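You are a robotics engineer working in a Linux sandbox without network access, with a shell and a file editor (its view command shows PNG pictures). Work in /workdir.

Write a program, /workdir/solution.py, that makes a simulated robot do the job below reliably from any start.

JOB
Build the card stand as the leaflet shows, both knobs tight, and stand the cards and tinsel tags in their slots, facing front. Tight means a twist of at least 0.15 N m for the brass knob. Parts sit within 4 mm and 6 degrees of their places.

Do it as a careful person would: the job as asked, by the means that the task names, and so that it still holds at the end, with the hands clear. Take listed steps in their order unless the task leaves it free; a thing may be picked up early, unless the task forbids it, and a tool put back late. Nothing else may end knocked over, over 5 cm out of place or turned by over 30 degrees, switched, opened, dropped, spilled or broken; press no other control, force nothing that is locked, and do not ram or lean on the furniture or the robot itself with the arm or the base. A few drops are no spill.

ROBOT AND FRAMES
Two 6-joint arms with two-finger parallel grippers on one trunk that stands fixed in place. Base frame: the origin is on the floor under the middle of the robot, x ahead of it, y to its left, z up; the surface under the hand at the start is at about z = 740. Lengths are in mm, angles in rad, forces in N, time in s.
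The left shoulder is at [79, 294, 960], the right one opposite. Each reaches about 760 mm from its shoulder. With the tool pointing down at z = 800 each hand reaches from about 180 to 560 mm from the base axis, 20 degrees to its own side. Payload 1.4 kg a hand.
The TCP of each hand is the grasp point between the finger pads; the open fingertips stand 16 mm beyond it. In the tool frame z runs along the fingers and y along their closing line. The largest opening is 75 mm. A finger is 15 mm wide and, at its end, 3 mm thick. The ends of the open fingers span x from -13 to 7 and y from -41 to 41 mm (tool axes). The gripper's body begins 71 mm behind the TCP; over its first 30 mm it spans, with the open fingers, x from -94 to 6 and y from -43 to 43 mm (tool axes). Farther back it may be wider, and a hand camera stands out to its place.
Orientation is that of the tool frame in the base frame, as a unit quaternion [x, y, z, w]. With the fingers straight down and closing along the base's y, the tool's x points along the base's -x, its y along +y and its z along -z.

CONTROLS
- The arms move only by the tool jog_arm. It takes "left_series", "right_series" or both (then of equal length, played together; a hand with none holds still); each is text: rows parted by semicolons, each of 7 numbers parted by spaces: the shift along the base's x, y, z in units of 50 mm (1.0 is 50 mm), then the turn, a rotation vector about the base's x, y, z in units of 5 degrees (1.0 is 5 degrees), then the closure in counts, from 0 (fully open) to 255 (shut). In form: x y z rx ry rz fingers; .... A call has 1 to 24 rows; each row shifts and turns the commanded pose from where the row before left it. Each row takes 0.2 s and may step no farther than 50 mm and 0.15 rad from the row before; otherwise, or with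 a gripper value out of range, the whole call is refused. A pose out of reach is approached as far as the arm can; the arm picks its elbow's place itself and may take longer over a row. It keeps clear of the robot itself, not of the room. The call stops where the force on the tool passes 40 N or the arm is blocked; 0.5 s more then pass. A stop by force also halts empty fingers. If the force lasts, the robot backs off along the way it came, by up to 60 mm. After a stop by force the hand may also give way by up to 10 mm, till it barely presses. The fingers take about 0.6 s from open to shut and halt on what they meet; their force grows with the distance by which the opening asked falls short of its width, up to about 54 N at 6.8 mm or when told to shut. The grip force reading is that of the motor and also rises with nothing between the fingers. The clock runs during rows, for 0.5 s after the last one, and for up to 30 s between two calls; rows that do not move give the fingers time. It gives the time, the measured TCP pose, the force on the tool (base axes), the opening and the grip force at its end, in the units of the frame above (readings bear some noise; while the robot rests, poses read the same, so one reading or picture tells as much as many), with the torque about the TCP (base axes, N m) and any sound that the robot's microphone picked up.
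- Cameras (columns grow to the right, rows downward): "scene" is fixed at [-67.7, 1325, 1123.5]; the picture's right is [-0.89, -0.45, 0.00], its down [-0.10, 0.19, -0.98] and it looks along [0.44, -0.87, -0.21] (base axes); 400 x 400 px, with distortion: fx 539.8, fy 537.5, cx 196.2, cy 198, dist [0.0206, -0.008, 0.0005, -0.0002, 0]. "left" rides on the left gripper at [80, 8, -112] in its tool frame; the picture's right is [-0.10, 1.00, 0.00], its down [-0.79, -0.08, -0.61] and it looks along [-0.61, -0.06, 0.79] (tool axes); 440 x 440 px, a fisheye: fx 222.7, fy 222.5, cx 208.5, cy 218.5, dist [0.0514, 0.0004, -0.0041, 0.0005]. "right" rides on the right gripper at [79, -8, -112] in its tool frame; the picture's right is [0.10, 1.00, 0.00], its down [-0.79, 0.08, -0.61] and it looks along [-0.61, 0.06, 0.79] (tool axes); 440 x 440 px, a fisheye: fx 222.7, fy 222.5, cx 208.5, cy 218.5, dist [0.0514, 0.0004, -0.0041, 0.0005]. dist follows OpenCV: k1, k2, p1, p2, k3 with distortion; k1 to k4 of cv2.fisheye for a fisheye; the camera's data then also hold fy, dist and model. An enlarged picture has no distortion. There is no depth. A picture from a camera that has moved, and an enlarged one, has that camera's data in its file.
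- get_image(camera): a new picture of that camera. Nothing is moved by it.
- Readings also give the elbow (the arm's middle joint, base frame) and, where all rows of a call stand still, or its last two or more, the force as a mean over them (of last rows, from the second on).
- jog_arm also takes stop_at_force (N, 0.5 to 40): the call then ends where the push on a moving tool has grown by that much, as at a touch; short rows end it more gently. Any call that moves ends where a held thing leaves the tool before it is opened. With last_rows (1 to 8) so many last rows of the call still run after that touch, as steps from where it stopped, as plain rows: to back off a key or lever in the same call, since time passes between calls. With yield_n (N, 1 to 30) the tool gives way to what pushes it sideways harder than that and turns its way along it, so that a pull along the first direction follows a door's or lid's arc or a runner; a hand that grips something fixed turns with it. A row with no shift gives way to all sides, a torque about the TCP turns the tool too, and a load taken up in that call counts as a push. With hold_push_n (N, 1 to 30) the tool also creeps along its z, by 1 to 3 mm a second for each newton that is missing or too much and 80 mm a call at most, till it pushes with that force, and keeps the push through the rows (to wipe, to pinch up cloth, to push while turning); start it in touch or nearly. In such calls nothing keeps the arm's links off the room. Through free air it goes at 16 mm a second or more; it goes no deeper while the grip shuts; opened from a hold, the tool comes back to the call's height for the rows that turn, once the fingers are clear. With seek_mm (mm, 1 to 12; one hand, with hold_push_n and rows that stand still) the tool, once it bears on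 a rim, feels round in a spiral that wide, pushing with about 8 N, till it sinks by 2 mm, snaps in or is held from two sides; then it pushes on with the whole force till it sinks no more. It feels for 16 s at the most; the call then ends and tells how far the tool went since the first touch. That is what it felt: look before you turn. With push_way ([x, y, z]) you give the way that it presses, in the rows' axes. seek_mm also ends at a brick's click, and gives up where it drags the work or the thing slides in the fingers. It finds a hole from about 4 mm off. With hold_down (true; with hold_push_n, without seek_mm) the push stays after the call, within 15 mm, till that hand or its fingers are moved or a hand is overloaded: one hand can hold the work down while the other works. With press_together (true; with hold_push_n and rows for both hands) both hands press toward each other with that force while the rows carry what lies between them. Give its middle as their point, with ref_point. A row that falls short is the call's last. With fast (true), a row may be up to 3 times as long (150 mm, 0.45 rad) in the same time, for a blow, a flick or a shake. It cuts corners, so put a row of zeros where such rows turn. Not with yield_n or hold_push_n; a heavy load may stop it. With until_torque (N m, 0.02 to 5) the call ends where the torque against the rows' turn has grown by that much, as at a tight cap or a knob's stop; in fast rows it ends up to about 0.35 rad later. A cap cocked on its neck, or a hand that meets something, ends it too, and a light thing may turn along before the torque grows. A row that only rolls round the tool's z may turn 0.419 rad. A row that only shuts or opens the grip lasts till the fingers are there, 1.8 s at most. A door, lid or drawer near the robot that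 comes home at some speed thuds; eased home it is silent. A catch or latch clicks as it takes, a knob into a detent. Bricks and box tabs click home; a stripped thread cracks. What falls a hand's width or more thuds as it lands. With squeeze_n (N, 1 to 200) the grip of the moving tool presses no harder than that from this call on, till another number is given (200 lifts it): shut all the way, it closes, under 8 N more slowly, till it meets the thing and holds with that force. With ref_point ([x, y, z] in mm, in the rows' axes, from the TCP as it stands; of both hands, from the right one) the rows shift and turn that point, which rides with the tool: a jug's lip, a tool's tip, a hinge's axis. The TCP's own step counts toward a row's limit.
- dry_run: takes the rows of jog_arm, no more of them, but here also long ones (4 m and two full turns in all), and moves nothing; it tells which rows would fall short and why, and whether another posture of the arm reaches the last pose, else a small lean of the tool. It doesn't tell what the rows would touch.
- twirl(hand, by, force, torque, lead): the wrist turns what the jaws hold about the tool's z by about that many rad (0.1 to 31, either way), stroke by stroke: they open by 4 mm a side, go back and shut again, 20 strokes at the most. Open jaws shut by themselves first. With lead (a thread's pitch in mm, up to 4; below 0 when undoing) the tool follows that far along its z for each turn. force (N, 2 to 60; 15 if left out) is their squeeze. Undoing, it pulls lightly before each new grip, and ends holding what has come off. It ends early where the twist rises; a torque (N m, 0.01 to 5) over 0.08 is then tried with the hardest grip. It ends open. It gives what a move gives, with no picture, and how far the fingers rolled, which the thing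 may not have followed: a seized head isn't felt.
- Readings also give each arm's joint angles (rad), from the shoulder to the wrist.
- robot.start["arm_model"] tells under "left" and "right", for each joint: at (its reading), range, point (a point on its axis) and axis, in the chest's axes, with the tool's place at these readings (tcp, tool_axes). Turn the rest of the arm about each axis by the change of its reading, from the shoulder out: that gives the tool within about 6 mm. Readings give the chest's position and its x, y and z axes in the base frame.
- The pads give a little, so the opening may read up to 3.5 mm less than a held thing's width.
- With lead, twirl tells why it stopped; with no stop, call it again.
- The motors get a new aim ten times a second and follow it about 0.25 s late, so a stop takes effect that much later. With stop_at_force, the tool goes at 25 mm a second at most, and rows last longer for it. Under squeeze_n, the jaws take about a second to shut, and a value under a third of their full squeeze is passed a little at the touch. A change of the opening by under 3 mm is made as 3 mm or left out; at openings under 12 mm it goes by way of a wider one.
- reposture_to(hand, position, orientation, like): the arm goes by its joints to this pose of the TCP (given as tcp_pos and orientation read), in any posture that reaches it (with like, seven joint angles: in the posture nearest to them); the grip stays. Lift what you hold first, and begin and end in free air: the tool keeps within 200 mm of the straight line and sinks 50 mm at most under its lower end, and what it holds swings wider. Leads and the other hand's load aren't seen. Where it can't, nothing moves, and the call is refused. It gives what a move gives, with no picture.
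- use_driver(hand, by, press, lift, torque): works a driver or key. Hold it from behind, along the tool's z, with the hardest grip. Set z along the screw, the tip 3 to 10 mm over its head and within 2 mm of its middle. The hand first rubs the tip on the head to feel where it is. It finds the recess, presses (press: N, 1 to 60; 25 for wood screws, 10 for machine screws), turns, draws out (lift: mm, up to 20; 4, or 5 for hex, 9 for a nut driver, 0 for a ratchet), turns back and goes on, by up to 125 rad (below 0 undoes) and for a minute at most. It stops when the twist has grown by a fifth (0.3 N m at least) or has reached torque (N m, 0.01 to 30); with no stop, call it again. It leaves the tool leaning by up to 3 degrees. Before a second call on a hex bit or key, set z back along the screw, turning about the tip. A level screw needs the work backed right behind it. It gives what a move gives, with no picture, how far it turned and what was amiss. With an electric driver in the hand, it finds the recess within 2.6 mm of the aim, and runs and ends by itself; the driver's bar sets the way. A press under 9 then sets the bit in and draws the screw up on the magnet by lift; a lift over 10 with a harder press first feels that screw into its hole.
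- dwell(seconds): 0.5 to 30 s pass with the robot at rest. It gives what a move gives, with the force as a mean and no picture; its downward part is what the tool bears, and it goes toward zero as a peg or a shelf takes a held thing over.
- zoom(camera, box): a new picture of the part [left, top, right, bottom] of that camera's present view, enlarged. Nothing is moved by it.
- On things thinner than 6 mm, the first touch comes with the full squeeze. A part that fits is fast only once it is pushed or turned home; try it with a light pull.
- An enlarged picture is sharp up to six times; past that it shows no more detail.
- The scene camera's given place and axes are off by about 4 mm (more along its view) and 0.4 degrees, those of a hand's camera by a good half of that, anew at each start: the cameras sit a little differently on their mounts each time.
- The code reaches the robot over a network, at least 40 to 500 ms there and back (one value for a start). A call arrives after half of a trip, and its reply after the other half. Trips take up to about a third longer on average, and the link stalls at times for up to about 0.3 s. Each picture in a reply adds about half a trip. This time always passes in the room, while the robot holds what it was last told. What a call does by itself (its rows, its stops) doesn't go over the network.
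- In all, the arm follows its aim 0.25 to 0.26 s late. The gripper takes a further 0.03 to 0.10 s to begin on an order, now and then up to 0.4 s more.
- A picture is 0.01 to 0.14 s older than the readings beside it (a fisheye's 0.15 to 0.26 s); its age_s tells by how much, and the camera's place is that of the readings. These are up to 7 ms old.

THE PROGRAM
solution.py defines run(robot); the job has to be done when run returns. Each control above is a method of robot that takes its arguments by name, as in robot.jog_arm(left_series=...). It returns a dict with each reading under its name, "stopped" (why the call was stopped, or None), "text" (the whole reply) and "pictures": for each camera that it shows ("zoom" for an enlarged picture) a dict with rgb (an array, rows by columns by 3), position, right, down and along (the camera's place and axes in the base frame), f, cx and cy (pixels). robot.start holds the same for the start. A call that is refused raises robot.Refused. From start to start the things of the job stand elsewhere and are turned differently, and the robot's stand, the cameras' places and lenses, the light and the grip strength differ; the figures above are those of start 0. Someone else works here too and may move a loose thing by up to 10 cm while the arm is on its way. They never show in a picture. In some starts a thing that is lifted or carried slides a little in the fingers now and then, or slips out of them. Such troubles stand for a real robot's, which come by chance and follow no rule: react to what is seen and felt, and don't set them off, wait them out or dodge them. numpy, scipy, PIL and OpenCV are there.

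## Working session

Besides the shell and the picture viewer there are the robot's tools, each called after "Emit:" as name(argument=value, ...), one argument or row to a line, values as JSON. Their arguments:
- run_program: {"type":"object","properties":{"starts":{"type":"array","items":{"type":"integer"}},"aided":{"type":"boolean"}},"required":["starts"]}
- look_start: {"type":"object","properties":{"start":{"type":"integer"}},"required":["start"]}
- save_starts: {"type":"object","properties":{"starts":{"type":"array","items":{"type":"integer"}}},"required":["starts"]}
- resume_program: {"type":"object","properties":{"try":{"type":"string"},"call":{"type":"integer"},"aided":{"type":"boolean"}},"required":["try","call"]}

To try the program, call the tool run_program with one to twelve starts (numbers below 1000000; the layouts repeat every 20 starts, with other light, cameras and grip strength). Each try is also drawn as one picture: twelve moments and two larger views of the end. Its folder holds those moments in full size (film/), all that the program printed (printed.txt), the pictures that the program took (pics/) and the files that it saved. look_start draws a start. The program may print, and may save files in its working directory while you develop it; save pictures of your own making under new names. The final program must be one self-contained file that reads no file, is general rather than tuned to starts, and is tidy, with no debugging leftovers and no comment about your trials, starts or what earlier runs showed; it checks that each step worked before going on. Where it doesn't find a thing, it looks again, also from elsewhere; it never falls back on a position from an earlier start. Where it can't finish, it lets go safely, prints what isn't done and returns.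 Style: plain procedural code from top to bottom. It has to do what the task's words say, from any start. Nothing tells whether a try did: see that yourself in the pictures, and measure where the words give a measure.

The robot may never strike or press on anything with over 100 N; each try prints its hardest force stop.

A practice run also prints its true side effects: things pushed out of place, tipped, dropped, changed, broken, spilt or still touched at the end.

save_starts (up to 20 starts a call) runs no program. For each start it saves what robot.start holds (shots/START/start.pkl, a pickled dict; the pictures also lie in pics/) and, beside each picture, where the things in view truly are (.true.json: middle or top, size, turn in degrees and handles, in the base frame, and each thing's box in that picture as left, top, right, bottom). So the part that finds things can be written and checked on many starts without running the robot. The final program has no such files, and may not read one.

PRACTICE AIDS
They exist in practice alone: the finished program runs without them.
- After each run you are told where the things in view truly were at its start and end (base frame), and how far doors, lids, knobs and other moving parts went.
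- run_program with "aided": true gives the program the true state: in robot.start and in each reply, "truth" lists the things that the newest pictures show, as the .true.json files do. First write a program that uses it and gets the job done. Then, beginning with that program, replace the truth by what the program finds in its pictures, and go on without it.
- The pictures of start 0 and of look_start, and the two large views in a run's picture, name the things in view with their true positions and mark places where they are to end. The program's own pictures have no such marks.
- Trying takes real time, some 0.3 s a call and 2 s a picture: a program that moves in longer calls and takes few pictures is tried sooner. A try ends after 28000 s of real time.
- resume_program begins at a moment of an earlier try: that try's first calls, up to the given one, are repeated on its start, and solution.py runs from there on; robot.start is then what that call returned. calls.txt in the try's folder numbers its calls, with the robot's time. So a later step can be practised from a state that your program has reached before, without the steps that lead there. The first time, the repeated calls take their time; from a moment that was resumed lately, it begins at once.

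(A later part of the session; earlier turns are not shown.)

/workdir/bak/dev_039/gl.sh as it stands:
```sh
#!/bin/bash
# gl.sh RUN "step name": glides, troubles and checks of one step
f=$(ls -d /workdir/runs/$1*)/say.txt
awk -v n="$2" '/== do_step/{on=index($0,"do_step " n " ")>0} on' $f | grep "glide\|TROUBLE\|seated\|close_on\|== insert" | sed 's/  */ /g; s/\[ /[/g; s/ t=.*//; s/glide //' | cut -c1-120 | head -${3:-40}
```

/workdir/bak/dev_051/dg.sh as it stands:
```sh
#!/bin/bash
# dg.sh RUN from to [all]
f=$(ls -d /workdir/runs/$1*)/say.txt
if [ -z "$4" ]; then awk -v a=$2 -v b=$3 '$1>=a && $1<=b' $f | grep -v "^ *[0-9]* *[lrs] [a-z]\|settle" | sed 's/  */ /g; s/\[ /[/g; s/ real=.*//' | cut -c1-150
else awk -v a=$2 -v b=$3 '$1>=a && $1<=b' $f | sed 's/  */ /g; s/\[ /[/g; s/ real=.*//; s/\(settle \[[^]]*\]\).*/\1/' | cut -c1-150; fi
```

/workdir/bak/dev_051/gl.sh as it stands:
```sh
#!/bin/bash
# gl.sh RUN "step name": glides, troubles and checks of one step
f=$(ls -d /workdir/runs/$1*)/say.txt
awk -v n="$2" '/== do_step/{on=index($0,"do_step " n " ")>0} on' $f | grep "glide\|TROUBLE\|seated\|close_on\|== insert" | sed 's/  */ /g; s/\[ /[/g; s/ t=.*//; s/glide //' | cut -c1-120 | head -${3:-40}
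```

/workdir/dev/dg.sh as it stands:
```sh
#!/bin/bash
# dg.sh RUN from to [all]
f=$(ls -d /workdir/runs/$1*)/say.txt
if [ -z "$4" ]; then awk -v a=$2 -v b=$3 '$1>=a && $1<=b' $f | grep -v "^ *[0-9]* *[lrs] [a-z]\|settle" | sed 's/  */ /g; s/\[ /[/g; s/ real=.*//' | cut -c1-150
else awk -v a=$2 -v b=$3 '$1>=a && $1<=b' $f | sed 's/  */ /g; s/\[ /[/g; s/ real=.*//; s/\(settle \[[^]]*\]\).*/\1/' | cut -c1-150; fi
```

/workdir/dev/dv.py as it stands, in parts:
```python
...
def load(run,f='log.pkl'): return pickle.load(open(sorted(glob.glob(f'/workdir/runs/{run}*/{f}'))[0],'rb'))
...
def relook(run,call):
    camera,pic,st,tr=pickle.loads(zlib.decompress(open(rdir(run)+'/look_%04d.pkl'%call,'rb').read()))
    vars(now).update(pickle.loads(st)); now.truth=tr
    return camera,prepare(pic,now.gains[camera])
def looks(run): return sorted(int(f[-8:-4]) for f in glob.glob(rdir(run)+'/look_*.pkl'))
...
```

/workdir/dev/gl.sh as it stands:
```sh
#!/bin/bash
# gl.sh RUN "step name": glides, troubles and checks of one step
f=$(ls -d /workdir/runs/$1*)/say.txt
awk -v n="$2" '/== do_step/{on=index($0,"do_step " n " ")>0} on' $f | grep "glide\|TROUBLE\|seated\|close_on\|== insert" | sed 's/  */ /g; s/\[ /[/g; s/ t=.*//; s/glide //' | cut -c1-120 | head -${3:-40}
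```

```bash
cd /workdir/dev; python3 - <<'E'
import pickle,numpy as np
np.set_printoptions(precision=2,suppress=True,linewidth=170)
L=pickle.load(open('../runs/058_start132/log.pkl','rb'))
for c,n,kw,r in L:
    if n=='jog_arm' and (598<=c<=606 or 624<=c<=627 or 710<=c<=715 or 768<=c<=773 or 787<=c<=792):
        print(c,r['right_tcp_pos'],r['right_width'],r['right_grip_force'],r['right_contact_force'],np.array(r['right_joint angles']),kw.get('squeeze_n',''),(r['stopped'] or '')[:30])
E
cat raw.py | head -20; ls ../runs/058_start132/pics | tail -5
```

```text
598 [549.0, -119.8, 987.2] 41.0 0.1 [-1.9, -1.1, 0.2] [ 0.31  0.67  0.    0.95  0.99  1.29 -0.56]  
599 [557.6, -123.0, 988.5] 41.0 0.2 [-6.4, -1.2, -3.6] [ 0.27  0.89  0.    0.55  1.33  1.13 -1.02]  
602 [552.5, -118.3, 982.4] 41.0 0.1 [0.9, -0.8, -0.3] [ 0.28  0.88  0.    0.59  1.32  1.12 -1.02]  
603 [555.2, -117.8, 995.2] 41.0 0.2 [-3.2, -1.1, -1.9] [ 0.28  0.9   0.    0.49  1.36  1.13 -1.02]  
604 [555.2, -115.5, 997.9] 0.0 0.1 [0.7, -0.3, 0.9] [ 0.28  0.89  0.    0.5   1.36  1.13 -1.02] 15 
605 [554.3, -115.3, 997.4] 0.0 0.1 [-2.2, -1.7, -0.9] [ 0.29  0.89  0.    0.5   1.36  1.13 -1.02] 200 
606 [552.2, -111.7, 996.6] 43.7 0.0 [3.5, 0.2, 1.6] [ 0.29  0.88  0.    0.52  1.35  1.11 -1.02]  
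624 [554.6, -120.6, 986.7] 43.7 0.0 [5.2, 1.3, 2.0] [ 0.28  0.85  0.    0.62  1.27  1.15 -0.94]  
625 [557.5, -120.9, 988.4] 23.8 14.3 [1.5, 0.0, 0.3] [ 0.28  0.84  0.    0.63  1.25  1.16 -0.94] 15 
626 [556.2, -125.5, 986.0] 23.8 15.4 [-5.6, -7.1, -0.9] [0.41 0.85 0.   0.62 1.26 1.98 0.82]  
627 [548.3, -111.5, 986.5] 41.8 0.0 [-0.2, 0.0, 0.6] [0.43 0.86 0.   0.6  1.28 1.97 0.83]  
712 [554.8, -121.0, 983.3] 42.2 0.1 [-0.6, -1.1, -1.0] [ 0.28  0.86  0.    0.62  1.27  1.15 -0.94]  
713 [555.1, -119.5, 990.8] 42.2 0.1 [2.3, 1.5, 0.0] [ 0.28  0.85  0.    0.61  1.27  1.15 -0.93]  
714 [561.4, -117.2, 996.7] 0.0 14.4 [-1.3, -0.5, -0.6] [ 0.28  0.84  0.    0.62  1.24  1.15 -0.93] 15 stopped in row 1 (right hand):
715 [560.2, -116.3, 999.6] 0.0 13.7 [0.1, 0.0, -1.6] [ 0.28  0.84  0.    0.61  1.25  1.15 -0.93] 200 
768 [553.7, -118.8, 983.6] 42.2 0.1 [1.2, 0.8, 0.5] [ 0.28  0.82  0.    0.69  1.23  1.16 -0.93]  
769 [557.0, -119.9, 985.3] 23.9 14.4 [-3.5, -1.6, 0.2] [ 0.28  0.82  0.    0.68  1.22  1.16 -0.93] 15 
770 [563.0, -126.7, 993.0] 0.0 0.1 [0.6, 0.3, 0.2] [0.4  0.77 0.   0.77 1.11 1.96 0.7 ]  stopped in row 13 (right hand)
771 [564.4, -126.7, 996.1] 0.0 0.0 [-5.9, -3.7, -3.4] [0.4  0.77 0.   0.75 1.11 1.95 0.7 ] 200 
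772 [563.7, -124.2, 996.2] 44.1 0.1 [-0.2, -0.9, 0.1] [0.4  0.77 0.   0.75 1.11 1.95 0.7 ]  
773 [548.3, -114.4, 983.4] 44.1 0.1 [7.5, 1.3, 2.0] [ 0.32  0.7   0.    0.92  1.01  1.29 -0.57]  
788 [552.4, -113.1, 981.5] 41.0 0.3 [5.6, 0.9, 1.8] [ 0.3   0.84  0.    0.65  1.26  1.15 -1.01]  
789 [552.0, -113.6, 985.3] 41.0 0.0 [0.4, 0.4, -1.0] [ 0.29  0.84  0.    0.64  1.27  1.14 -1.01]  
790 [553.2, -113.1, 991.2] 0.0 42.2 [2.7, 0.5, 1.1] [ 0.29  0.84  0.    0.63  1.27  1.13 -1.01] 15 
791 [551.1, -113.5, 992.4] 0.0 41.8 [-3.5, -1.1, -1.5] [ 0.29  0.84  0.    0.62  1.29  1.13 -1.01] 200 
792 [547.2, -109.9, 994.4] 44.5 0.0 [4.4, 1.1, 1.8] [ 0.3   0.83  0.    0.62  1.29  1.12 -1.  ]  
"""raw.py RUN COLS call ... ; raw pictures"""
exec(open('/workdir/dev/dv.py').read())
ims=[]; K=float(__import__("os").environ.get("K",1))
for a in sys.argv[3:]:
    run,_,c=a.rpartition('/'); run=run or sys.argv[1]
    c=min(looks(run),key=lambda k:abs(k-int(c)+.1)); camera,pic=relook(run,c)
    im=cv2.resize(pic['rgb'],(int(440*K),)*2,interpolation=cv2.INTER_AREA if K<1 else cv2.INTER_CUBIC)[::-1,::-1].copy()
    cv2.putText(im,run[-2:]+' '+str(c)+camera[0],(4,16),0,.55,(255,255,0),1); ims.append(im)
sheet(ims,int(sys.argv[2]),rot=False)
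983_zoom.png
986_zoom.json
986_zoom.png
987_zoom.json
987_zoom.png
```

```bash
cd /workdir/dev; python3 raw.py 058_start132 3 597 600 601 710 711 731
```

```text
(no output)
```

View /workdir/pics/a.png

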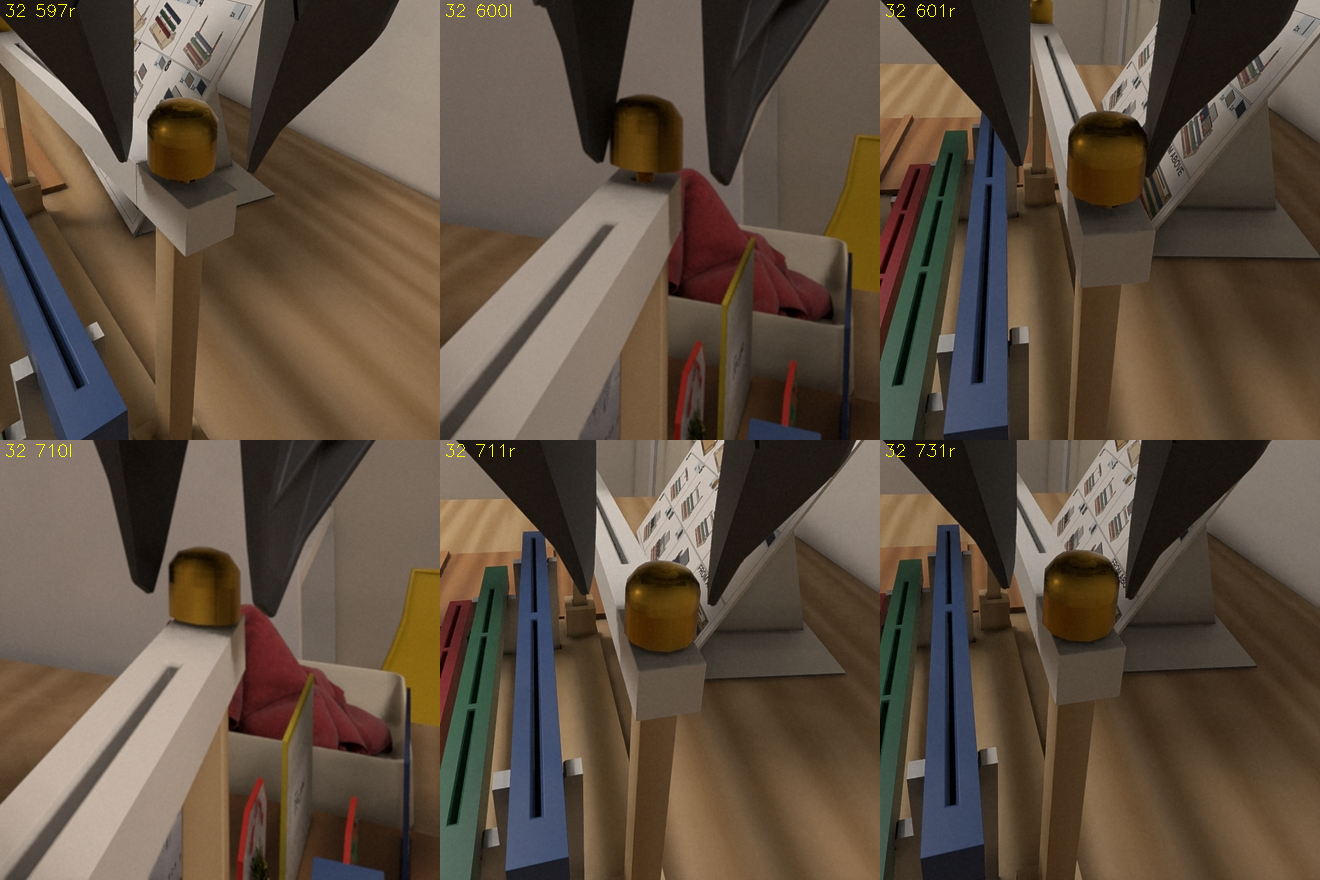

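```bash
cd /workdir/dev; grep -n "==\|TROUBLE" ../runs/058_start133/say.txt | grep -A8 "do_step navy" | head -12 | cut -c1-120; ./gl.sh 058_start133 "navy card" 46
```

```text
782: 737 == do_step navy card t=1644 real=2651 pics=186 cpu=130
795: 752 == insert left navy card t=1680 real=2707 pics=189 cpu=133
875: 816 TROUBLE navy card the navy card does not go in
878: 818 == do_step navy card t=1848 real=3284 pics=209 cpu=143
879: 818 == insert left navy card t=1848 real=3284 pics=209 cpu=143
971: 888 TROUBLE navy card the navy card is not seen
974: 890 == do_step navy card t=2020 real=3949 pics=234 cpu=156
975: 890 == insert left navy card t=2020 real=3949 pics=234 cpu=156
980: 894 TROUBLE navy card the navy card is not seen
983: 896 == do_step navy card t=2030 real=3984 pics=237 cpu=158
984: 896 == insert left navy card t=2030 real=3984 pics=237 cpu=158
989: 900 TROUBLE navy card the navy card is not seen
 739 close_on right navy card pad [0. -56. 75.6] z [0. 0.5 -0.9]
 743 [3.1 -0.9 35.6 | -0.2 -0.2 0.0] [-40.8 -41.7] [-0.9, -0.6, -1.7]
 747 close_on left navy card pad [0. 0. 94.] z [0. -0.5 -0.9]
 752 == insert left navy card
 766 [3.6 62.4 31.2 | -5.2 -1.9 0.4] [44. 31.2] [-0.4, 2.5, 11.3]
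 767 [2.4 -5.6 36.5 | -1.1 -1.0 -0.4] [37.9 35.1] [0.8, 0.0, 4.5]
 774 [6.0 60.9 28.5 | -5.5 -2.5 0.1] [41.8 28.5] [0.0, 3.3, 10.8]
 775 [4.5 -6.5 34.7 | -1.4 -1.5 -0.4] [36.4 33. ] [0.4, 0.5, 3.5]
 782 [10.6 63.5 26.4 | -5.1 -3.0 0.0] [38.9 26.4] [-1.5, 2.1, 8.9]
 783 [7.9 -5.4 30.7 | -1.0 -2.0 -0.7] [32. 29.5] [-1.3, 0.1, 3.0]
 798 [5.4 63.2 26.1 | -5.1 -1.9 0.3] [38.6 26.1] [0.9, 3.7, 9.9]
 799 [3.3 -4.4 31.3 | -1.1 -0.8 -0.1] [32.6 29.9] [-3.1, 0.1, 0.8]
 807 [5.6 62.8 16.1 | -4.9 -1.8 -0.2] [28.1 16.1] [5.5, 2.1, 6.8]
 808 [1.8 -3.1 25.5 | -0.3 -0.4 -0.1] [25.8 25.1] [5.1, 0.9, -0.3]
 815 [7.4 65.3 12.5 | -4.1 -1.6 -0.1] [22.5 12.5] [1.8, 2.4, 3.5]
 816 [2.0 -4.0 23.4 | -0.4 -0.3 -0.4] [23.8 22.9] [2.0, 0.3, -1.2]
 816 TROUBLE navy card the navy card does not go in
 818 == insert left navy card
 834 [4.9 64.0 9.4 | -4.8 -0.9 0.3] [21.2 9.4] [2.0, -0.9, 2.9]
 835 [8.4 72.0 7.9 | -0.8 -1.7 1.0] [10. 7.9] [5.2, -0.6, 3.3]
 836 [13.2 0.1 3.9 | -0.8 -2.2 1.2] [4.9 2.8] [4.2, -0.6, 4.4]
 838 seated? navy card [9.3 -5.7 14.5 | -4.2 -4.9 0.3] [19.6 9.3]
 839 [10.5 0.7 23.3 | 0.1 -1.4 1.0] [23.1 23.4] [3.6, -1.1, -1.5]
 846 [13.0 70.0 7.1 | -3.5 -2.4 0.0] [15.7 7.1] [4.2, -0.7, 2.5]
 847 [15.3 77.3 8.4 | 0.8 -3.0 -0.1] [6.4 8.4] [6.3, 1.2, 5.0]
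 848 [15.2 1.5 3.6 | -0.0 -3.0 -0.1] [3.7 3.6] [3.9, -0.8, 3.8]
 850 seated? navy card [10.4 4.6 13.1 | 0.3 -14.0 -0.4] [12.7 13.5]
 851 [5.0 4.1 22.6 | 0.7 -0.8 -0.0] [21.7 23.4] [3.5, 0.0, 0.3]
 858 [8.0 70.4 12.3 | -3.0 -1.7 -0.5] [19.7 12.3] [2.9, 0.7, 4.9]
 859 [1.5 3.2 23.1 | 0.9 0.0 -0.5] [22. 24.2] [0.4, -0.1, -0.6]
 875 [13.6 72.5 16.2 | -3.9 -3.7 -1.0] [25.7 16.2] [2.2, 3.5, 6.9]
 876 [9.8 5.4 28.2 | 0.3 -2.5 -0.9] [27.8 28.6] [4.2, -0.5, 2.0]
 883 [12.1 66.7 13.1 | -4.8 -4.0 -1.8] [24.6 13.1] [3.8, -0.1, 4.3]
 884 [7.5 1.0 28.0 | -0.1 -3.8 -2.0] [28.1 28. ] [4.7, -0.8, 2.2]
 888 TROUBLE navy card the navy card is not seen
 890 == insert left navy card
 894 TROUBLE navy card the navy card is not seen
 896 == insert left navy card
 900 TROUBLE navy card the navy card is not seen
 902 == insert left navy card
 906 TROUBLE navy card the navy card is not seen
 908 == insert left navy card
 920 TROUBLE navy card the place for the navy card is not seen
 922 == insert left navy card
 926 TROUBLE navy card the place for the navy card is not seen
 928 == insert left navy card
```

```bash
cd /workdir/dev; ./gl.sh 058_start139 "navy card" 20; echo; ./gl.sh 058_start134 "navy card" 12;  echo; ./gl.sh 058_start142 "side 1" 26
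```

```text
 674 close_on right navy card pad [0. 0. 94.] z [0. 0.3 -1. ]
 680 [2.8 -1.2 35.0 | -0.2 -0.3 0.0] [-58.2 -57.6] [-2.0, 0.1, -1.5]
 685 close_on left navy card pad [0. 56. 94.] z [0. -0.7 -0.7]
 691 == insert left navy card
 703 [1.2 65.3 7.2 | -4.1 -0.3 -0.1] [17.2 7.2] [-0.2, 0.2, 0.7]
 704 [4.5 75.0 5.2 | 0.6 -0.6 0.0] [3.7 5.2] [0.9, 0.8, -0.3]
 705 [5.3 -1.5 5.6 | -0.9 -1.0 0.1] [6.7 4.6] [2.9, 1.4, 4.3]
 707 seated? navy card [5.9 -1.2 4.9 | -0.7 -1.0 0.2] [5.8 4.1]
 708 [2.8 -2.2 28.1 | -0.4 -0.2 -0.4] [28.6 27.6] [-0.4, -0.3, -1.5]
 712 [0.7 65.3 6.9 | -4.3 -0.2 -0.1] [17.4 6.9] [0.0, 1.1, 1.3]
 713 [4.9 75.1 5.0 | 0.5 -0.9 0.0] [3.9 5. ] [0.2, 0.7, -1.9]
 714 [3.9 -3.2 5.6 | -1.0 -0.8 0.0] [6.9 4.4] [1.7, 2.3, 3.8]
 716 seated? navy card [4.2 -1.8 4.7 | -0.3 -0.8 0.0] [5. 4.4]
 717 [2.5 -1.7 25.9 | -0.3 -0.3 -0.0] [26.2 25.5] [0.4, -0.2, -3.1]
 724 [-0.6 64.1 5.6 | -4.2 0.1 -0.1] [15.9 5.6] [1.0, 0.3, 1.5]
 725 [3.4 74.8 4.6 | 0.8 -0.5 0.0] [2.6 4.6] [-0.1, -0.2, -1.5]
 726 [-2.4 0.4 -2.2 | 0.4 0.5 -0.1] [-2.7 -1.7] [-0.8, 0.1, 1.4]
 728 seated? navy card [-2.4 1.5 -4.9 | 1.6 0.3 -0.1] [-6.8 -2.9]
 736 TROUBLE navy card the navy card does not sit right
 748 TROUBLE navy card no grip on the navy card

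 734 close_on right navy card pad [0. 0. 94.] z [0. 0.3 -1. ]
 738 [1.6 -2.5 33.1 | -0.3 -0.3 0.1] [-61.2 -61.9] [-1.7, 0.2, -1.0]
 742 close_on left navy card pad [0. 56. 75.6] z [0. -0.9 -0.5]
 749 == insert left navy card
 762 [-0.2 65.4 7.2 | -4.1 -0.0 -0.2] [17.2 7.2] [0.5, -0.1, 1.5]
 763 [0.4 73.9 5.2 | 0.6 0.1 0.1] [3.8 5.2] [-4.7, -1.1, -0.2]
 764 [-0.1 0.4 -0.0 | 0.2 -0.0 -0.0] [-0.2 0.2] [-4.3, -0.1, -0.1]
 766 seated? navy card [-0.3 0.1 0.4 | 0.1 -0.1 -0.1] [0.3 0.5]
 770 seated? navy card [-0.5 0.2 0.4 | -0.0 -0.3 -0.3] [0.4 0.4]

 82 close_on right side 1 pad [0. -8. 56.] z [0. -0.3 -1. ]
 86 [1.7 -1.5 32.0 | -0.0 -0.0 -0.2] [-24. -24.7] [-3.4, 1.5, -0.9]
 86 == insert right side 1
 99 [5.0 -66.8 47.2 | 1.4 -0.5 0.3] [47.2 50.1] [0.3, -0.2, 14.6]
 100 [4.7 -11.1 47.3 | -2.4 -0.4 0.3] [49.8 44.8] [1.6, 0.0, 10.1]
 107 [5.5 -67.8 46.7 | 1.1 -0.7 0.3] [46.7 48.9] [-1.4, -0.9, 13.7]
 108 [4.2 -12.7 46.1 | -2.8 -0.5 0.2] [49. 43.2] [2.8, 0.9, 10.8]
 115 [5.3 -67.5 45.5 | 1.6 -0.5 0.4] [45.5 48.7] [-1.9, -0.8, 14.1]
 116 [4.7 -12.6 45.3 | -2.5 -0.5 0.3] [47.9 42.6] [2.4, 0.7, 9.6]
 130 [5.3 -69.1 47.6 | 0.8 -0.5 0.2] [47.6 49.2] [0.0, -1.0, 16.0]
 131 [5.0 -13.3 47.2 | -2.9 -0.6 0.1] [50.2 44.2] [3.6, 1.3, 10.7]
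 138 [5.9 -69.8 47.3 | 0.9 -0.9 0.2] [47.3 49. ] [3.2, 0.5, 14.7]
 139 [4.7 -14.4 46.8 | -3.0 -0.8 0.2] [49.9 43.6] [1.8, 1.7, 10.6]
 146 [5.7 -70.8 47.2 | 0.7 -0.6 0.4] [47.2 48.6] [1.4, 0.2, 14.8]
 147 [4.9 -15.1 46.7 | -3.0 -0.4 0.3] [49.8 43.6] [3.9, 1.0, 10.1]
 147 TROUBLE side 1 the side 1 does not go in
 149 == insert right side 1
 162 [5.0 -71.8 47.2 | 0.6 -0.6 0.2] [47.2 48.4] [0.4, 0.3, 14.1]
 163 [4.5 -16.1 46.4 | -3.2 -0.7 0.3] [49.8 43.1] [3.9, 1.5, 8.9]
 170 [4.7 -71.9 47.1 | 0.4 -0.8 0.4] [47.1 48. ] [-2.8, -1.0, 11.7]
 171 [3.7 -13.4 46.6 | -2.8 -0.6 0.3] [49.5 43.7] [3.9, 1.3, 9.7]
 178 [4.3 -69.4 47.1 | 0.8 -0.6 0.3] [47.1 48.8] [2.1, 0.1, 15.0]
 179 [3.8 -14.0 46.5 | -2.8 -0.6 0.4] [49.4 43.5] [5.2, 1.3, 10.3]
 193 [4.1 -69.5 45.8 | 0.7 -0.4 0.2] [45.8 47.2] [-3.2, -1.3, 11.8]
 194 [3.6 -11.7 45.2 | -2.7 -0.4 0.1] [48.1 42.3] [3.3, 0.2, 9.5]
 201 [3.0 -69.9 55.6 | 0.3 -0.6 0.3] [55.6 56.3] [1.9, -0.2, 16.7]
```

```bash
cd /workdir/dev; python3 raw.py 058_start133 3 756 757 763 764 058_start142/96 058_start142/97; ./dg.sh 058_start133 752 768 all
```

```text
 752 == insert left navy card t=1680
 756 l blue rail m0.99 w29.0 c0.73 [0.5 -0.8 0.5 | -0.1 -0.3 -0.0] 
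 756 l navy card m0.80 w13.0 c0.61 [-0.3 -2.3 3.9 | -0.5 0.8 0.6] 
 757 r blue rail m0.96 w35.2 c0.87 [1.1 0.1 -0.2 | 0.1 -0.2 -0.2] 
 757 r navy card m0.72 w34.9 c0.51 [-1.2 0.3 4.6 | -4.7 -0.2 -0.4] 
 757 doubt 0.9561033173277707
 759 r blue rail m0.90 w44.2 c0.78 [1.5 -0.8 -0.1 | -0.0 -0.4 -0.0] 
 759 r navy card m0.68 w27.5 c0.48 [0.9 0.1 -0.1 | -0.0 -0.2 -0.3] 
 759 doubt 0.7339961538655547
 760 settle [-6.4 1.2 -11.2 | 0.6 1.6 -0.4]
 761 settle [-7.1 1.9 -10.6 | 0.7 1.9 0.2]
 762 l blue rail m0.83 w31.6 c0.73 [-1.7 0.8 -0.1 | 0.0 0.1 -0.3] 
 762 l navy card m0.77 w16.8 c0.59 [-0.1 -0.2 0.3 | 0.0 0.2 0.0] 
 763 r blue rail m0.87 w45.4 c0.76 [0.5 0.3 4.7 | -3.8 0.4 -0.6] 
 763 r navy card m0.71 w33.8 c0.49 [0.1 -1.5 0.6 | -0.2 0.1 0.4] 
 764 settle [-3.4 2.7 -14.9 | 0.0 1.6 0.2]
 765 settle [-3.8 3.3 -13.9 | 0.8 1.3 -0.2]
 766 glide [3.6 62.4 31.2 | -5.2 -1.9 0.4] [44. 31.2] [-0.4, 2.5, 11.3]
 767 glide [2.4 -5.6 36.5 | -1.1 -1.0 -0.4] [37.9 35.1] [0.8, 0.0, 4.5]
 768 settle [-8.2 2.6 -13.9 | -0.1 2.2 0.5]
```

View /workdir/pics/a.png

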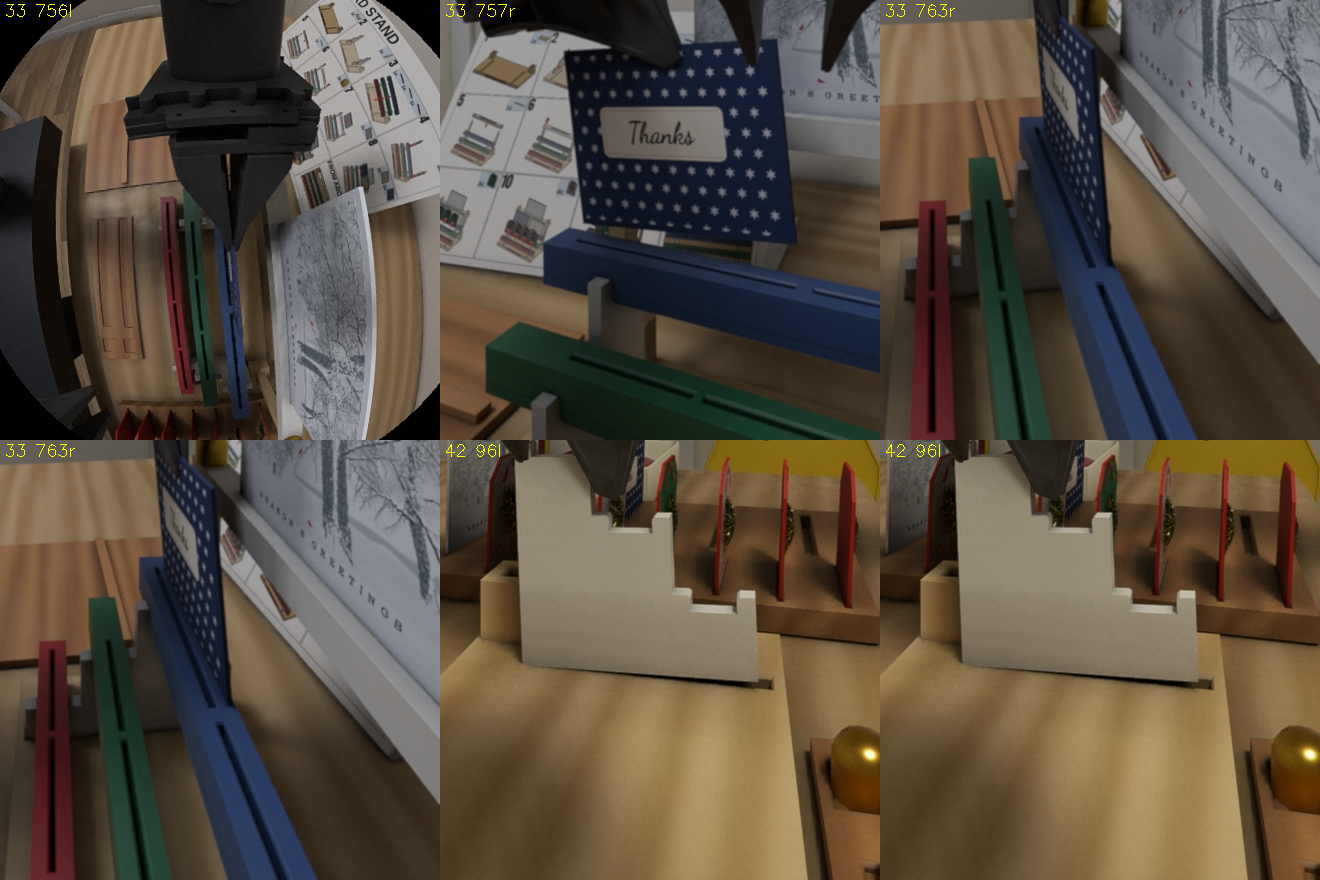

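```bash
cd /workdir/dev; ./dg.sh 058_start142 80 98 all; ./dg.sh 058_start133 739 751 all; K=1 python3 lk.py 058_start142 3 "90:side 1" "96:side 1" "058_start133/757:navy card" 2>&1 | tail -3; cat lk.py dv.py
```

```text
 80 l base m0.86 w88.7 c0.86 [0.0 0.1 0.2 | 0.0 -0.0 0.0] 
 80 l side 0 m0.89 w51.9 c0.93 [-0.2 0.1 -1.4 | -0.8 0.5 0.7] 
 80 seated? side 0 [-0.1 -0.4 0.6 | 0.0 0.4 0.4] [0.6 0.6]
 80 == do_step side 1 t=169
 82 r rack m0.81 w176.5 c0.76 [0.0 0.6 0.3 | 0.2 -0.0 0.3] 
 82 r side 1 m0.98 w50.0 c0.91 [0.2 0.8 0.6 | -0.0 0.1 -0.0] 
 82 close_on right side 1 pad [0. -8. 56.] z [0. -0.3 -1. ]
 83 settle [3.5 -0.9 3.7 | 0.5 0.3 -0.4]
 84 settle [-0.1 0.1 0.3 | 0.2 -0.1 -0.1]
 86 glide [1.7 -1.5 32.0 | -0.0 -0.0 -0.2] [-24. -24.7] [-3.4, 1.5, -0.9]
 86 == insert right side 1 t=186
 89 r base m0.80 w60.0 c0.73 [-0.5 -1.6 -1.1 | -0.2 0.1 0.0] 
 89 r side 1 m0.69 w38.5 c0.61 [-0.1 1.9 -3.7 | 0.0 -0.2 1.0] 
 90 l base m0.57 w49.3 c0.70 [0.1 0.7 0.1 | -0.1 -0.0 -0.1] 
 90 l side 1 m0.29 w27.5 c0.65 [0.0 1.5 0.1 | 0.4 -0.0 -0.1] BAD
 90 doubt 1.4078692018902685
 91 l base m0.57 w50.3 c0.71 [0.1 0.3 -0.1 | -0.1 0.1 -0.1] 
 91 l side 1 m0.28 w30.2 c0.65 [-0.1 0.8 0.1 | -0.3 -0.0 -0.0] BAD
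 91 doubt 1.4076865081550007
 92 l base m0.61 w50.3 c0.69 [0.0 0.2 -0.2 | -0.1 0.1 -0.0] 
 92 l side 1 m0.28 w30.6 c0.67 [-0.2 1.3 -0.4 | 0.5 -0.0 -0.1] BAD
 93 settle [-4.1 12.5 -30.6 | 3.3 0.3 -0.3]
 94 settle [-4.1 12.1 -29.4 | 3.2 0.8 -0.2]
 95 r base m0.75 w48.4 c0.73 [-1.4 0.1 -1.3 | -0.0 0.3 0.1] 
 95 r side 1 m0.58 w40.5 c0.67 [0.3 -0.4 -0.1 | -0.2 0.0 0.4] 
 96 l base m0.64 w48.4 c0.68 [0.1 -0.1 -0.0 | -0.1 0.1 -0.0] 
 96 l side 1 m0.25 w30.6 c0.72 [-0.2 0.1 -0.8 | -0.4 -0.0 -0.0] BAD
 97 settle [-5.7 14.0 -31.4 | 3.7 0.6 -0.3]
 98 settle [-4.2 10.6 -29.3 | 3.0 0.6 -0.2]
 739 r rack m0.61 w166.9 c0.58 [-1.4 -0.5 3.1 | 0.7 1.0 0.4] 
 739 r navy card m0.93 w26.3 c0.23 [0.2 -0.4 -0.5 | 0.1 0.4 -0.1] 
 739 close_on right navy card pad [0. -56. 75.6] z [0. 0.5 -0.9]
 740 settle [0.2 0.7 1.1 | -0.4 0.1 0.0]
 741 settle [1.3 -0.0 0.3 | -0.3 0.2 0.1]
 743 glide [3.1 -0.9 35.6 | -0.2 -0.2 0.0] [-40.8 -41.7] [-0.9, -0.6, -1.7]
 743 hand_over right
 746 r navy card m0.88 w17.9 c0.17 [-0.2 0.2 0.2 | -0.0 0.2 -0.1] 
 747 l navy card m0.71 w17.5 c0.71 [1.6 -1.6 0.6 | -0.4 -0.2 0.2] 
 747 close_on left navy card pad [0. 0. 94.] z [0. -0.5 -0.9]
 748 settle [-1.0 0.5 0.6 | 0.1 -0.1 -0.2]
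 749 settle [-0.2 -1.9 -0.5 | 0.4 0.1 0.2]
    c=str(min(looks(sys.argv[1]),key=lambda k:abs(k-int(c)+.1))); camera,pic=relook(sys.argv[1],int(c))
                                                    ~~~^^^
ValueError: invalid literal for int() with base 10: '058_start133/757'
"""lk.py RUN COLS call:name,name ... ; refits and draws"""
exec(open('/workdir/dev/dv.py').read())
ims=[]; check_slots=lambda *a:None
for a in sys.argv[3:]:
    c,_,names=a.partition(':'); names=[n.replace('_',' ') for n in names.split(',') if n]
    c=str(min(looks(sys.argv[1]),key=lambda k:abs(k-int(c)+.1))); camera,pic=relook(sys.argv[1],int(c))
    for n in names:
        f=measure(camera,pic,n); print(c,camera,n,'m%.2f w%.1f c%.2f'%(f.matched,f.weight,f.colour),pretty(f.step),'sd',pretty(np.sqrt(np.diag(relation(n,camera+' camera')[2]))))
    im=drawn(camera,pic,names,float(__import__("os").environ.get("K",1.25))); cv2.putText(im,c+camera[0],(4,16),0,.55,(255,255,0),1); ims.append(im)
sheet(ims,int(sys.argv[2]),rot=False)
import glob,pickle,time,json,sys
for _f in sorted(glob.glob('/workdir/dev/p[1-9]_*.py')): exec(compile(open(_f).read(),_f,'exec'))
from PIL import Image
np.set_printoptions(precision=2,suppress=True,linewidth=170)
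def load(run,f='log.pkl'): return pickle.load(open(sorted(glob.glob(f'/workdir/runs/{run}*/{f}'))[0],'rb'))
def overlay(pic,scene,groups,up,k=2):
    im=cv2.resize(pic['rgb'],None,fx=k,fy=k,interpolation=cv2.INTER_CUBIC)
    for w in groups:
        f=edge_samples(pic,scene,w,up,spread(.01,.01))
        if not f: continue
        tot,_=edge_match(f,np.zeros(len(f['uv'])),0.8)
        for uv,t in zip(f['uv'],tot):
            cv2.circle(im,tuple(np.round(((uv+.5)*k-.5)*8).astype(int)),7,(0,255,0) if t>.08 else (255,0,255),-1,cv2.LINE_AA,3)
    return im
def sheet(ims,cols,path='/workdir/pics/a.png',rot=True):
    h=max(i.shape[0] for i in ims); w=max(i.shape[1] for i in ims)
    W=np.zeros((h*((len(ims)+cols-1)//cols),w*cols,3),np.uint8)
    for n,i in enumerate(ims): W[n//cols*h:n//cols*h+i.shape[0],n%cols*w:n%cols*w+i.shape[1]]=i[::-1,::-1] if rot else i
    Image.fromarray(W).save(path)
def ray(pic,C,u,v,rot=True):
    if rot: u,v=439-u,439-v
    x=(u+.5-pic['cx'])/pic['f']; y=(v+.5-pic['cy'])/pic.get('fy',pic['f'])
    if pic.get('model')=='fisheye':
        r=np.hypot(x,y); t=r; k=pic['dist']
        for _ in range(9): t=r/(1+k[0]*t**2+k[1]*t**4+k[2]*t**6+k[3]*t**8)
        x,y=x/r*np.tan(t),y/r*np.tan(t)
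    W=inv(C); return W[:3,3],W[:3,:3]@unit(np.array([x,y,1]))
def onplane(r,ax,val): o,d=r; return (o+d*(val-o[ax])/d[ax]).round(1)
def truth(s):
    seen={}
    for c in ['scene','left','right']:
        for t in json.load(open(f'/workdir/shots/{s%20}/pics/000_{c}.true.json'))['things']: seen[(t['name'],tuple(t['centre']))]=t
    T=list(seen.values()); g=lambda n:sorted([t for t in T if t['name']==n],key=lambda t:t['centre'][0])
    b=g('stand base')[0]; sd=g('stepped side')[0]; po=g('post')
    o=dict(base=shift(*b['centre'][:2],740)@turn_z(b['yaw']+90),rack=shift(*sd['centre'][:2],740)@turn_z(sd['yaw']+90))
    a,c=np.array(po[0]['centre']),np.array(po[1]['centre']); m=(a+c)/2
    o['post tray']=shift(m[0],m[1],740)@turn_z(np.arctan2(*(c-a)[1::-1])/DEG); o['all']=T
    for n,k in(('red rail',)*2,('green rail',)*2,('blue rail',)*2,('top bar','bar')):
        t=g(n)[0]; o[k]=shift(*t['centre'])@turn_z(t['yaw']-90)@shift(0,0,-10 if k=='bar' else -13)
    return o
def fmt(T): return '(%.1f %.1f %.1f | %.1f)'%(*T[:3,3],heading(T))
import zlib
def say(*a): print(*a)
def pretty(step): return "[%5.1f %5.1f %5.1f |%5.1f %5.1f %5.1f]" % tuple(step / [1, 1, 1, DEG, DEG, DEG])
def rdir(run): return sorted(glob.glob(f'/workdir/runs/{run}*'))[0]
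def thaw(run,call): vars(now).update(pickle.load(open(rdir(run)+'/state_%04d.pkl'%call,'rb')))
def relook(run,call):
    camera,pic,st,tr=pickle.loads(zlib.decompress(open(rdir(run)+'/look_%04d.pkl'%call,'rb').read()))
    vars(now).update(pickle.loads(st)); now.truth=tr
    return camera,prepare(pic,now.gains[camera])
def looks(run): return sorted(int(f[-8:-4]) for f in glob.glob(rdir(run)+'/look_*.pkl'))
def drawn(camera,pic,names,k=1.5):
    all_names,scene,up=view_from(pose_of(camera+' camera'))
    im=overlay(pic,scene,[[all_names.index(n)] for n in names],up,k)
    return im if camera=='scene' else im[::-1,::-1].copy()
def who(hand,q,opening,load=None):
    links=arm_links(hand,q,opening); out=[]
    items=[(n,placed(n)) for n,t in now.things.items() if t.kind and t.parent not in HANDS]+list(zip(('table','trunk','leaflet','tub'),now.furniture))
    parts=[('%s%d'%(n,i),b[None]) for n,l in zip(('hand','wrist','fore','upper'),links[:3]) for i,b in enumerate(blocks_of([l]))]
    if load: parts+=[('load',blocks_of([(load[0],links[0][1]@load[1])]))]
    out=[(round(gap(b,blocks_of([it])),1),p,n) for p,b in parts for n,it in items]
    return sorted(out)[:4]
```

View /workdir/pics/a.png

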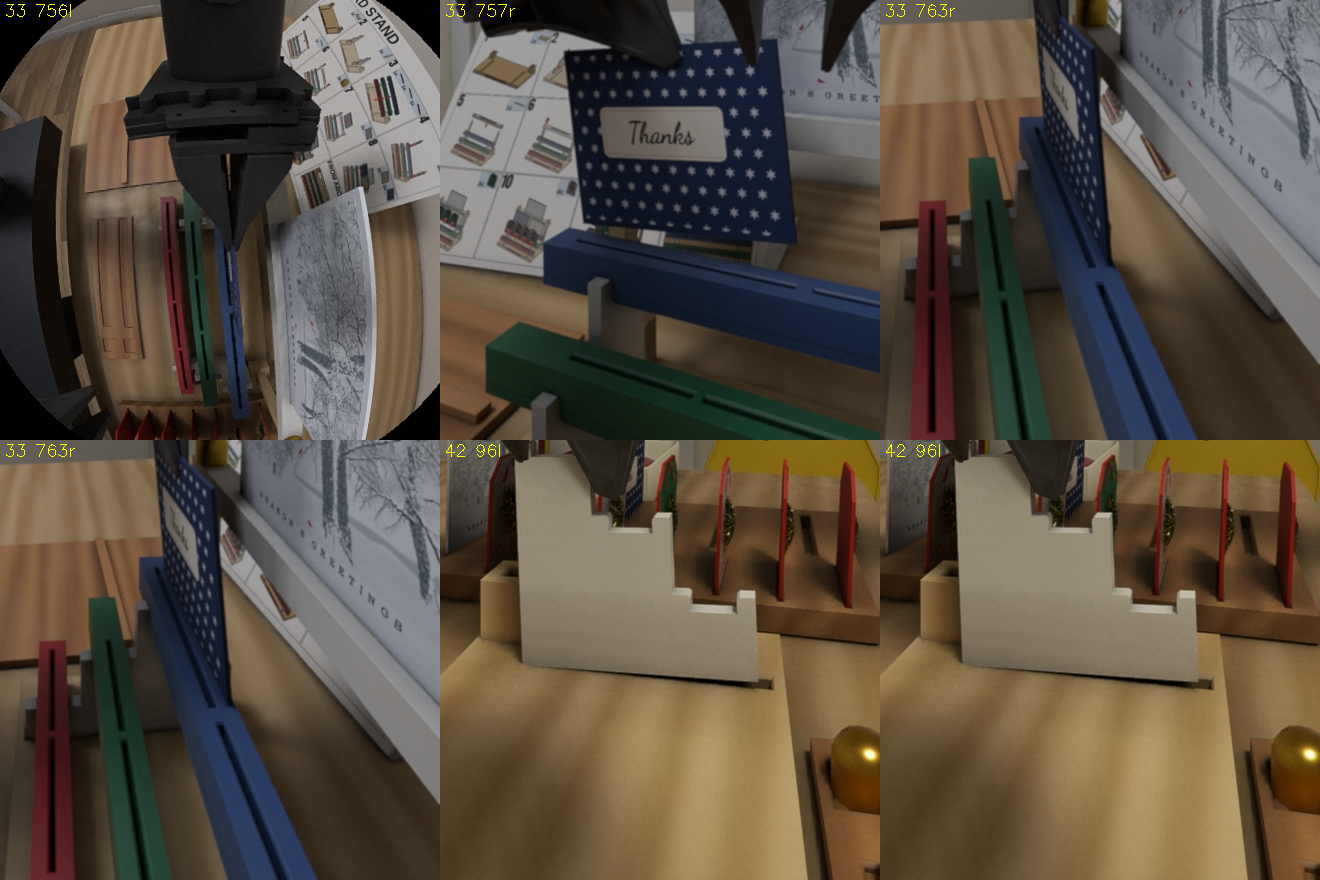

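```bash
cd /workdir/dev; python3 - <<'E'
s=open('lk.py').read()
s=s.replace("c=str(min(looks(sys.argv[1]),key=lambda k:abs(k-int(c)+.1))); camera,pic=relook(sys.argv[1],int(c))","run,_,c=c.rpartition('/'); run=run or sys.argv[1]\n    c=str(min(looks(run),key=lambda k:abs(k-int(c)+.1))); camera,pic=relook(run,int(c))")
open('lk.py','w').write(s)
E
K=1 python3 lk.py 058_start142 3 "90:side 1" "058_start133/747:navy card" "058_start133/757:navy card" 2>&1 | tail -3; sed -n '/^def fit_model/,/^def [a-z_]*(.*):$/p' p2_vision.py
```

```text
90 left side 1 m0.35 w27.2 c0.64 [  0.6   1.9   0.2 |  0.7  -0.0  -0.1] sd [  1.8   2.4   1.8 |  1.2   0.5   0.4]
747 left navy card m0.71 w17.5 c0.71 [  1.6  -1.6   0.6 | -0.4  -0.2   0.2] sd [  0.4   2.1   2.2 |  1.3   0.2   0.2]
757 right navy card m0.74 w35.0 c0.51 [ -1.0  -0.1   5.0 | -4.7  -0.3  -0.7] sd [  0.7   0.5   0.4 |  0.3   0.4   0.3]
def fit_model(pic, scene, group, up, cov):
    """Fits a rigid group of the scene to a picture. Gives the step from its expected pose, what the picture tells
    of that step, the share of edge points that lie on an edge, and their weight.
    Short edges are missed from far off, so a wide search that moves the group far is made again from there."""
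    expected, cov = scene[group[0]][1], cov + spread(0.02, 0.01)
    C, prior, wide, blur = expected, np.linalg.inv(cov), True, 2.0
    for stage in range(4):
        moved = [(model, C @ inv(expected) @ T if i in group else T) for i, (model, T) in enumerate(scene)]
        found = edge_samples(pic, moved, group, up, cov if wide else 0.05 * cov)
        if not found:
            return np.zeros(6), np.zeros((6, 6)), 0.0, 0
        mean = pose_step(inv(C) @ expected)
        starts, sigma = search_starts(found, mean, cov, 10) if wide else ([np.zeros(6)], blur)
        sigmas = list(np.geomspace(sigma, 1.0, 6)) + [0.8, 0.7, 0.7]
        d, information, _ = max((slide_to_edges(found, s, mean, prior, sigmas) for s in starts), key=lambda r: r[2])
        C, pixels = C @ step_pose(d), np.abs(found["J"] @ d).mean()
        if not wide and pixels < 0.4:
            break
        wide, blur = wide and pixels > 6 and stage < 2, 2.0 if wide else 1.0
    total = edge_match(found, found["J"] @ d, 0.8)[0]
    matched = ((total > 0.08) * found["share"]).sum() / found["share"].sum()
    return pose_step(inv(expected) @ C), information, matched, found["share"].sum()


# ---------------------------------------------------------------- colours, and the search for a thing on the table

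def seen_colours(pic, scene, index, up, count=400):
```

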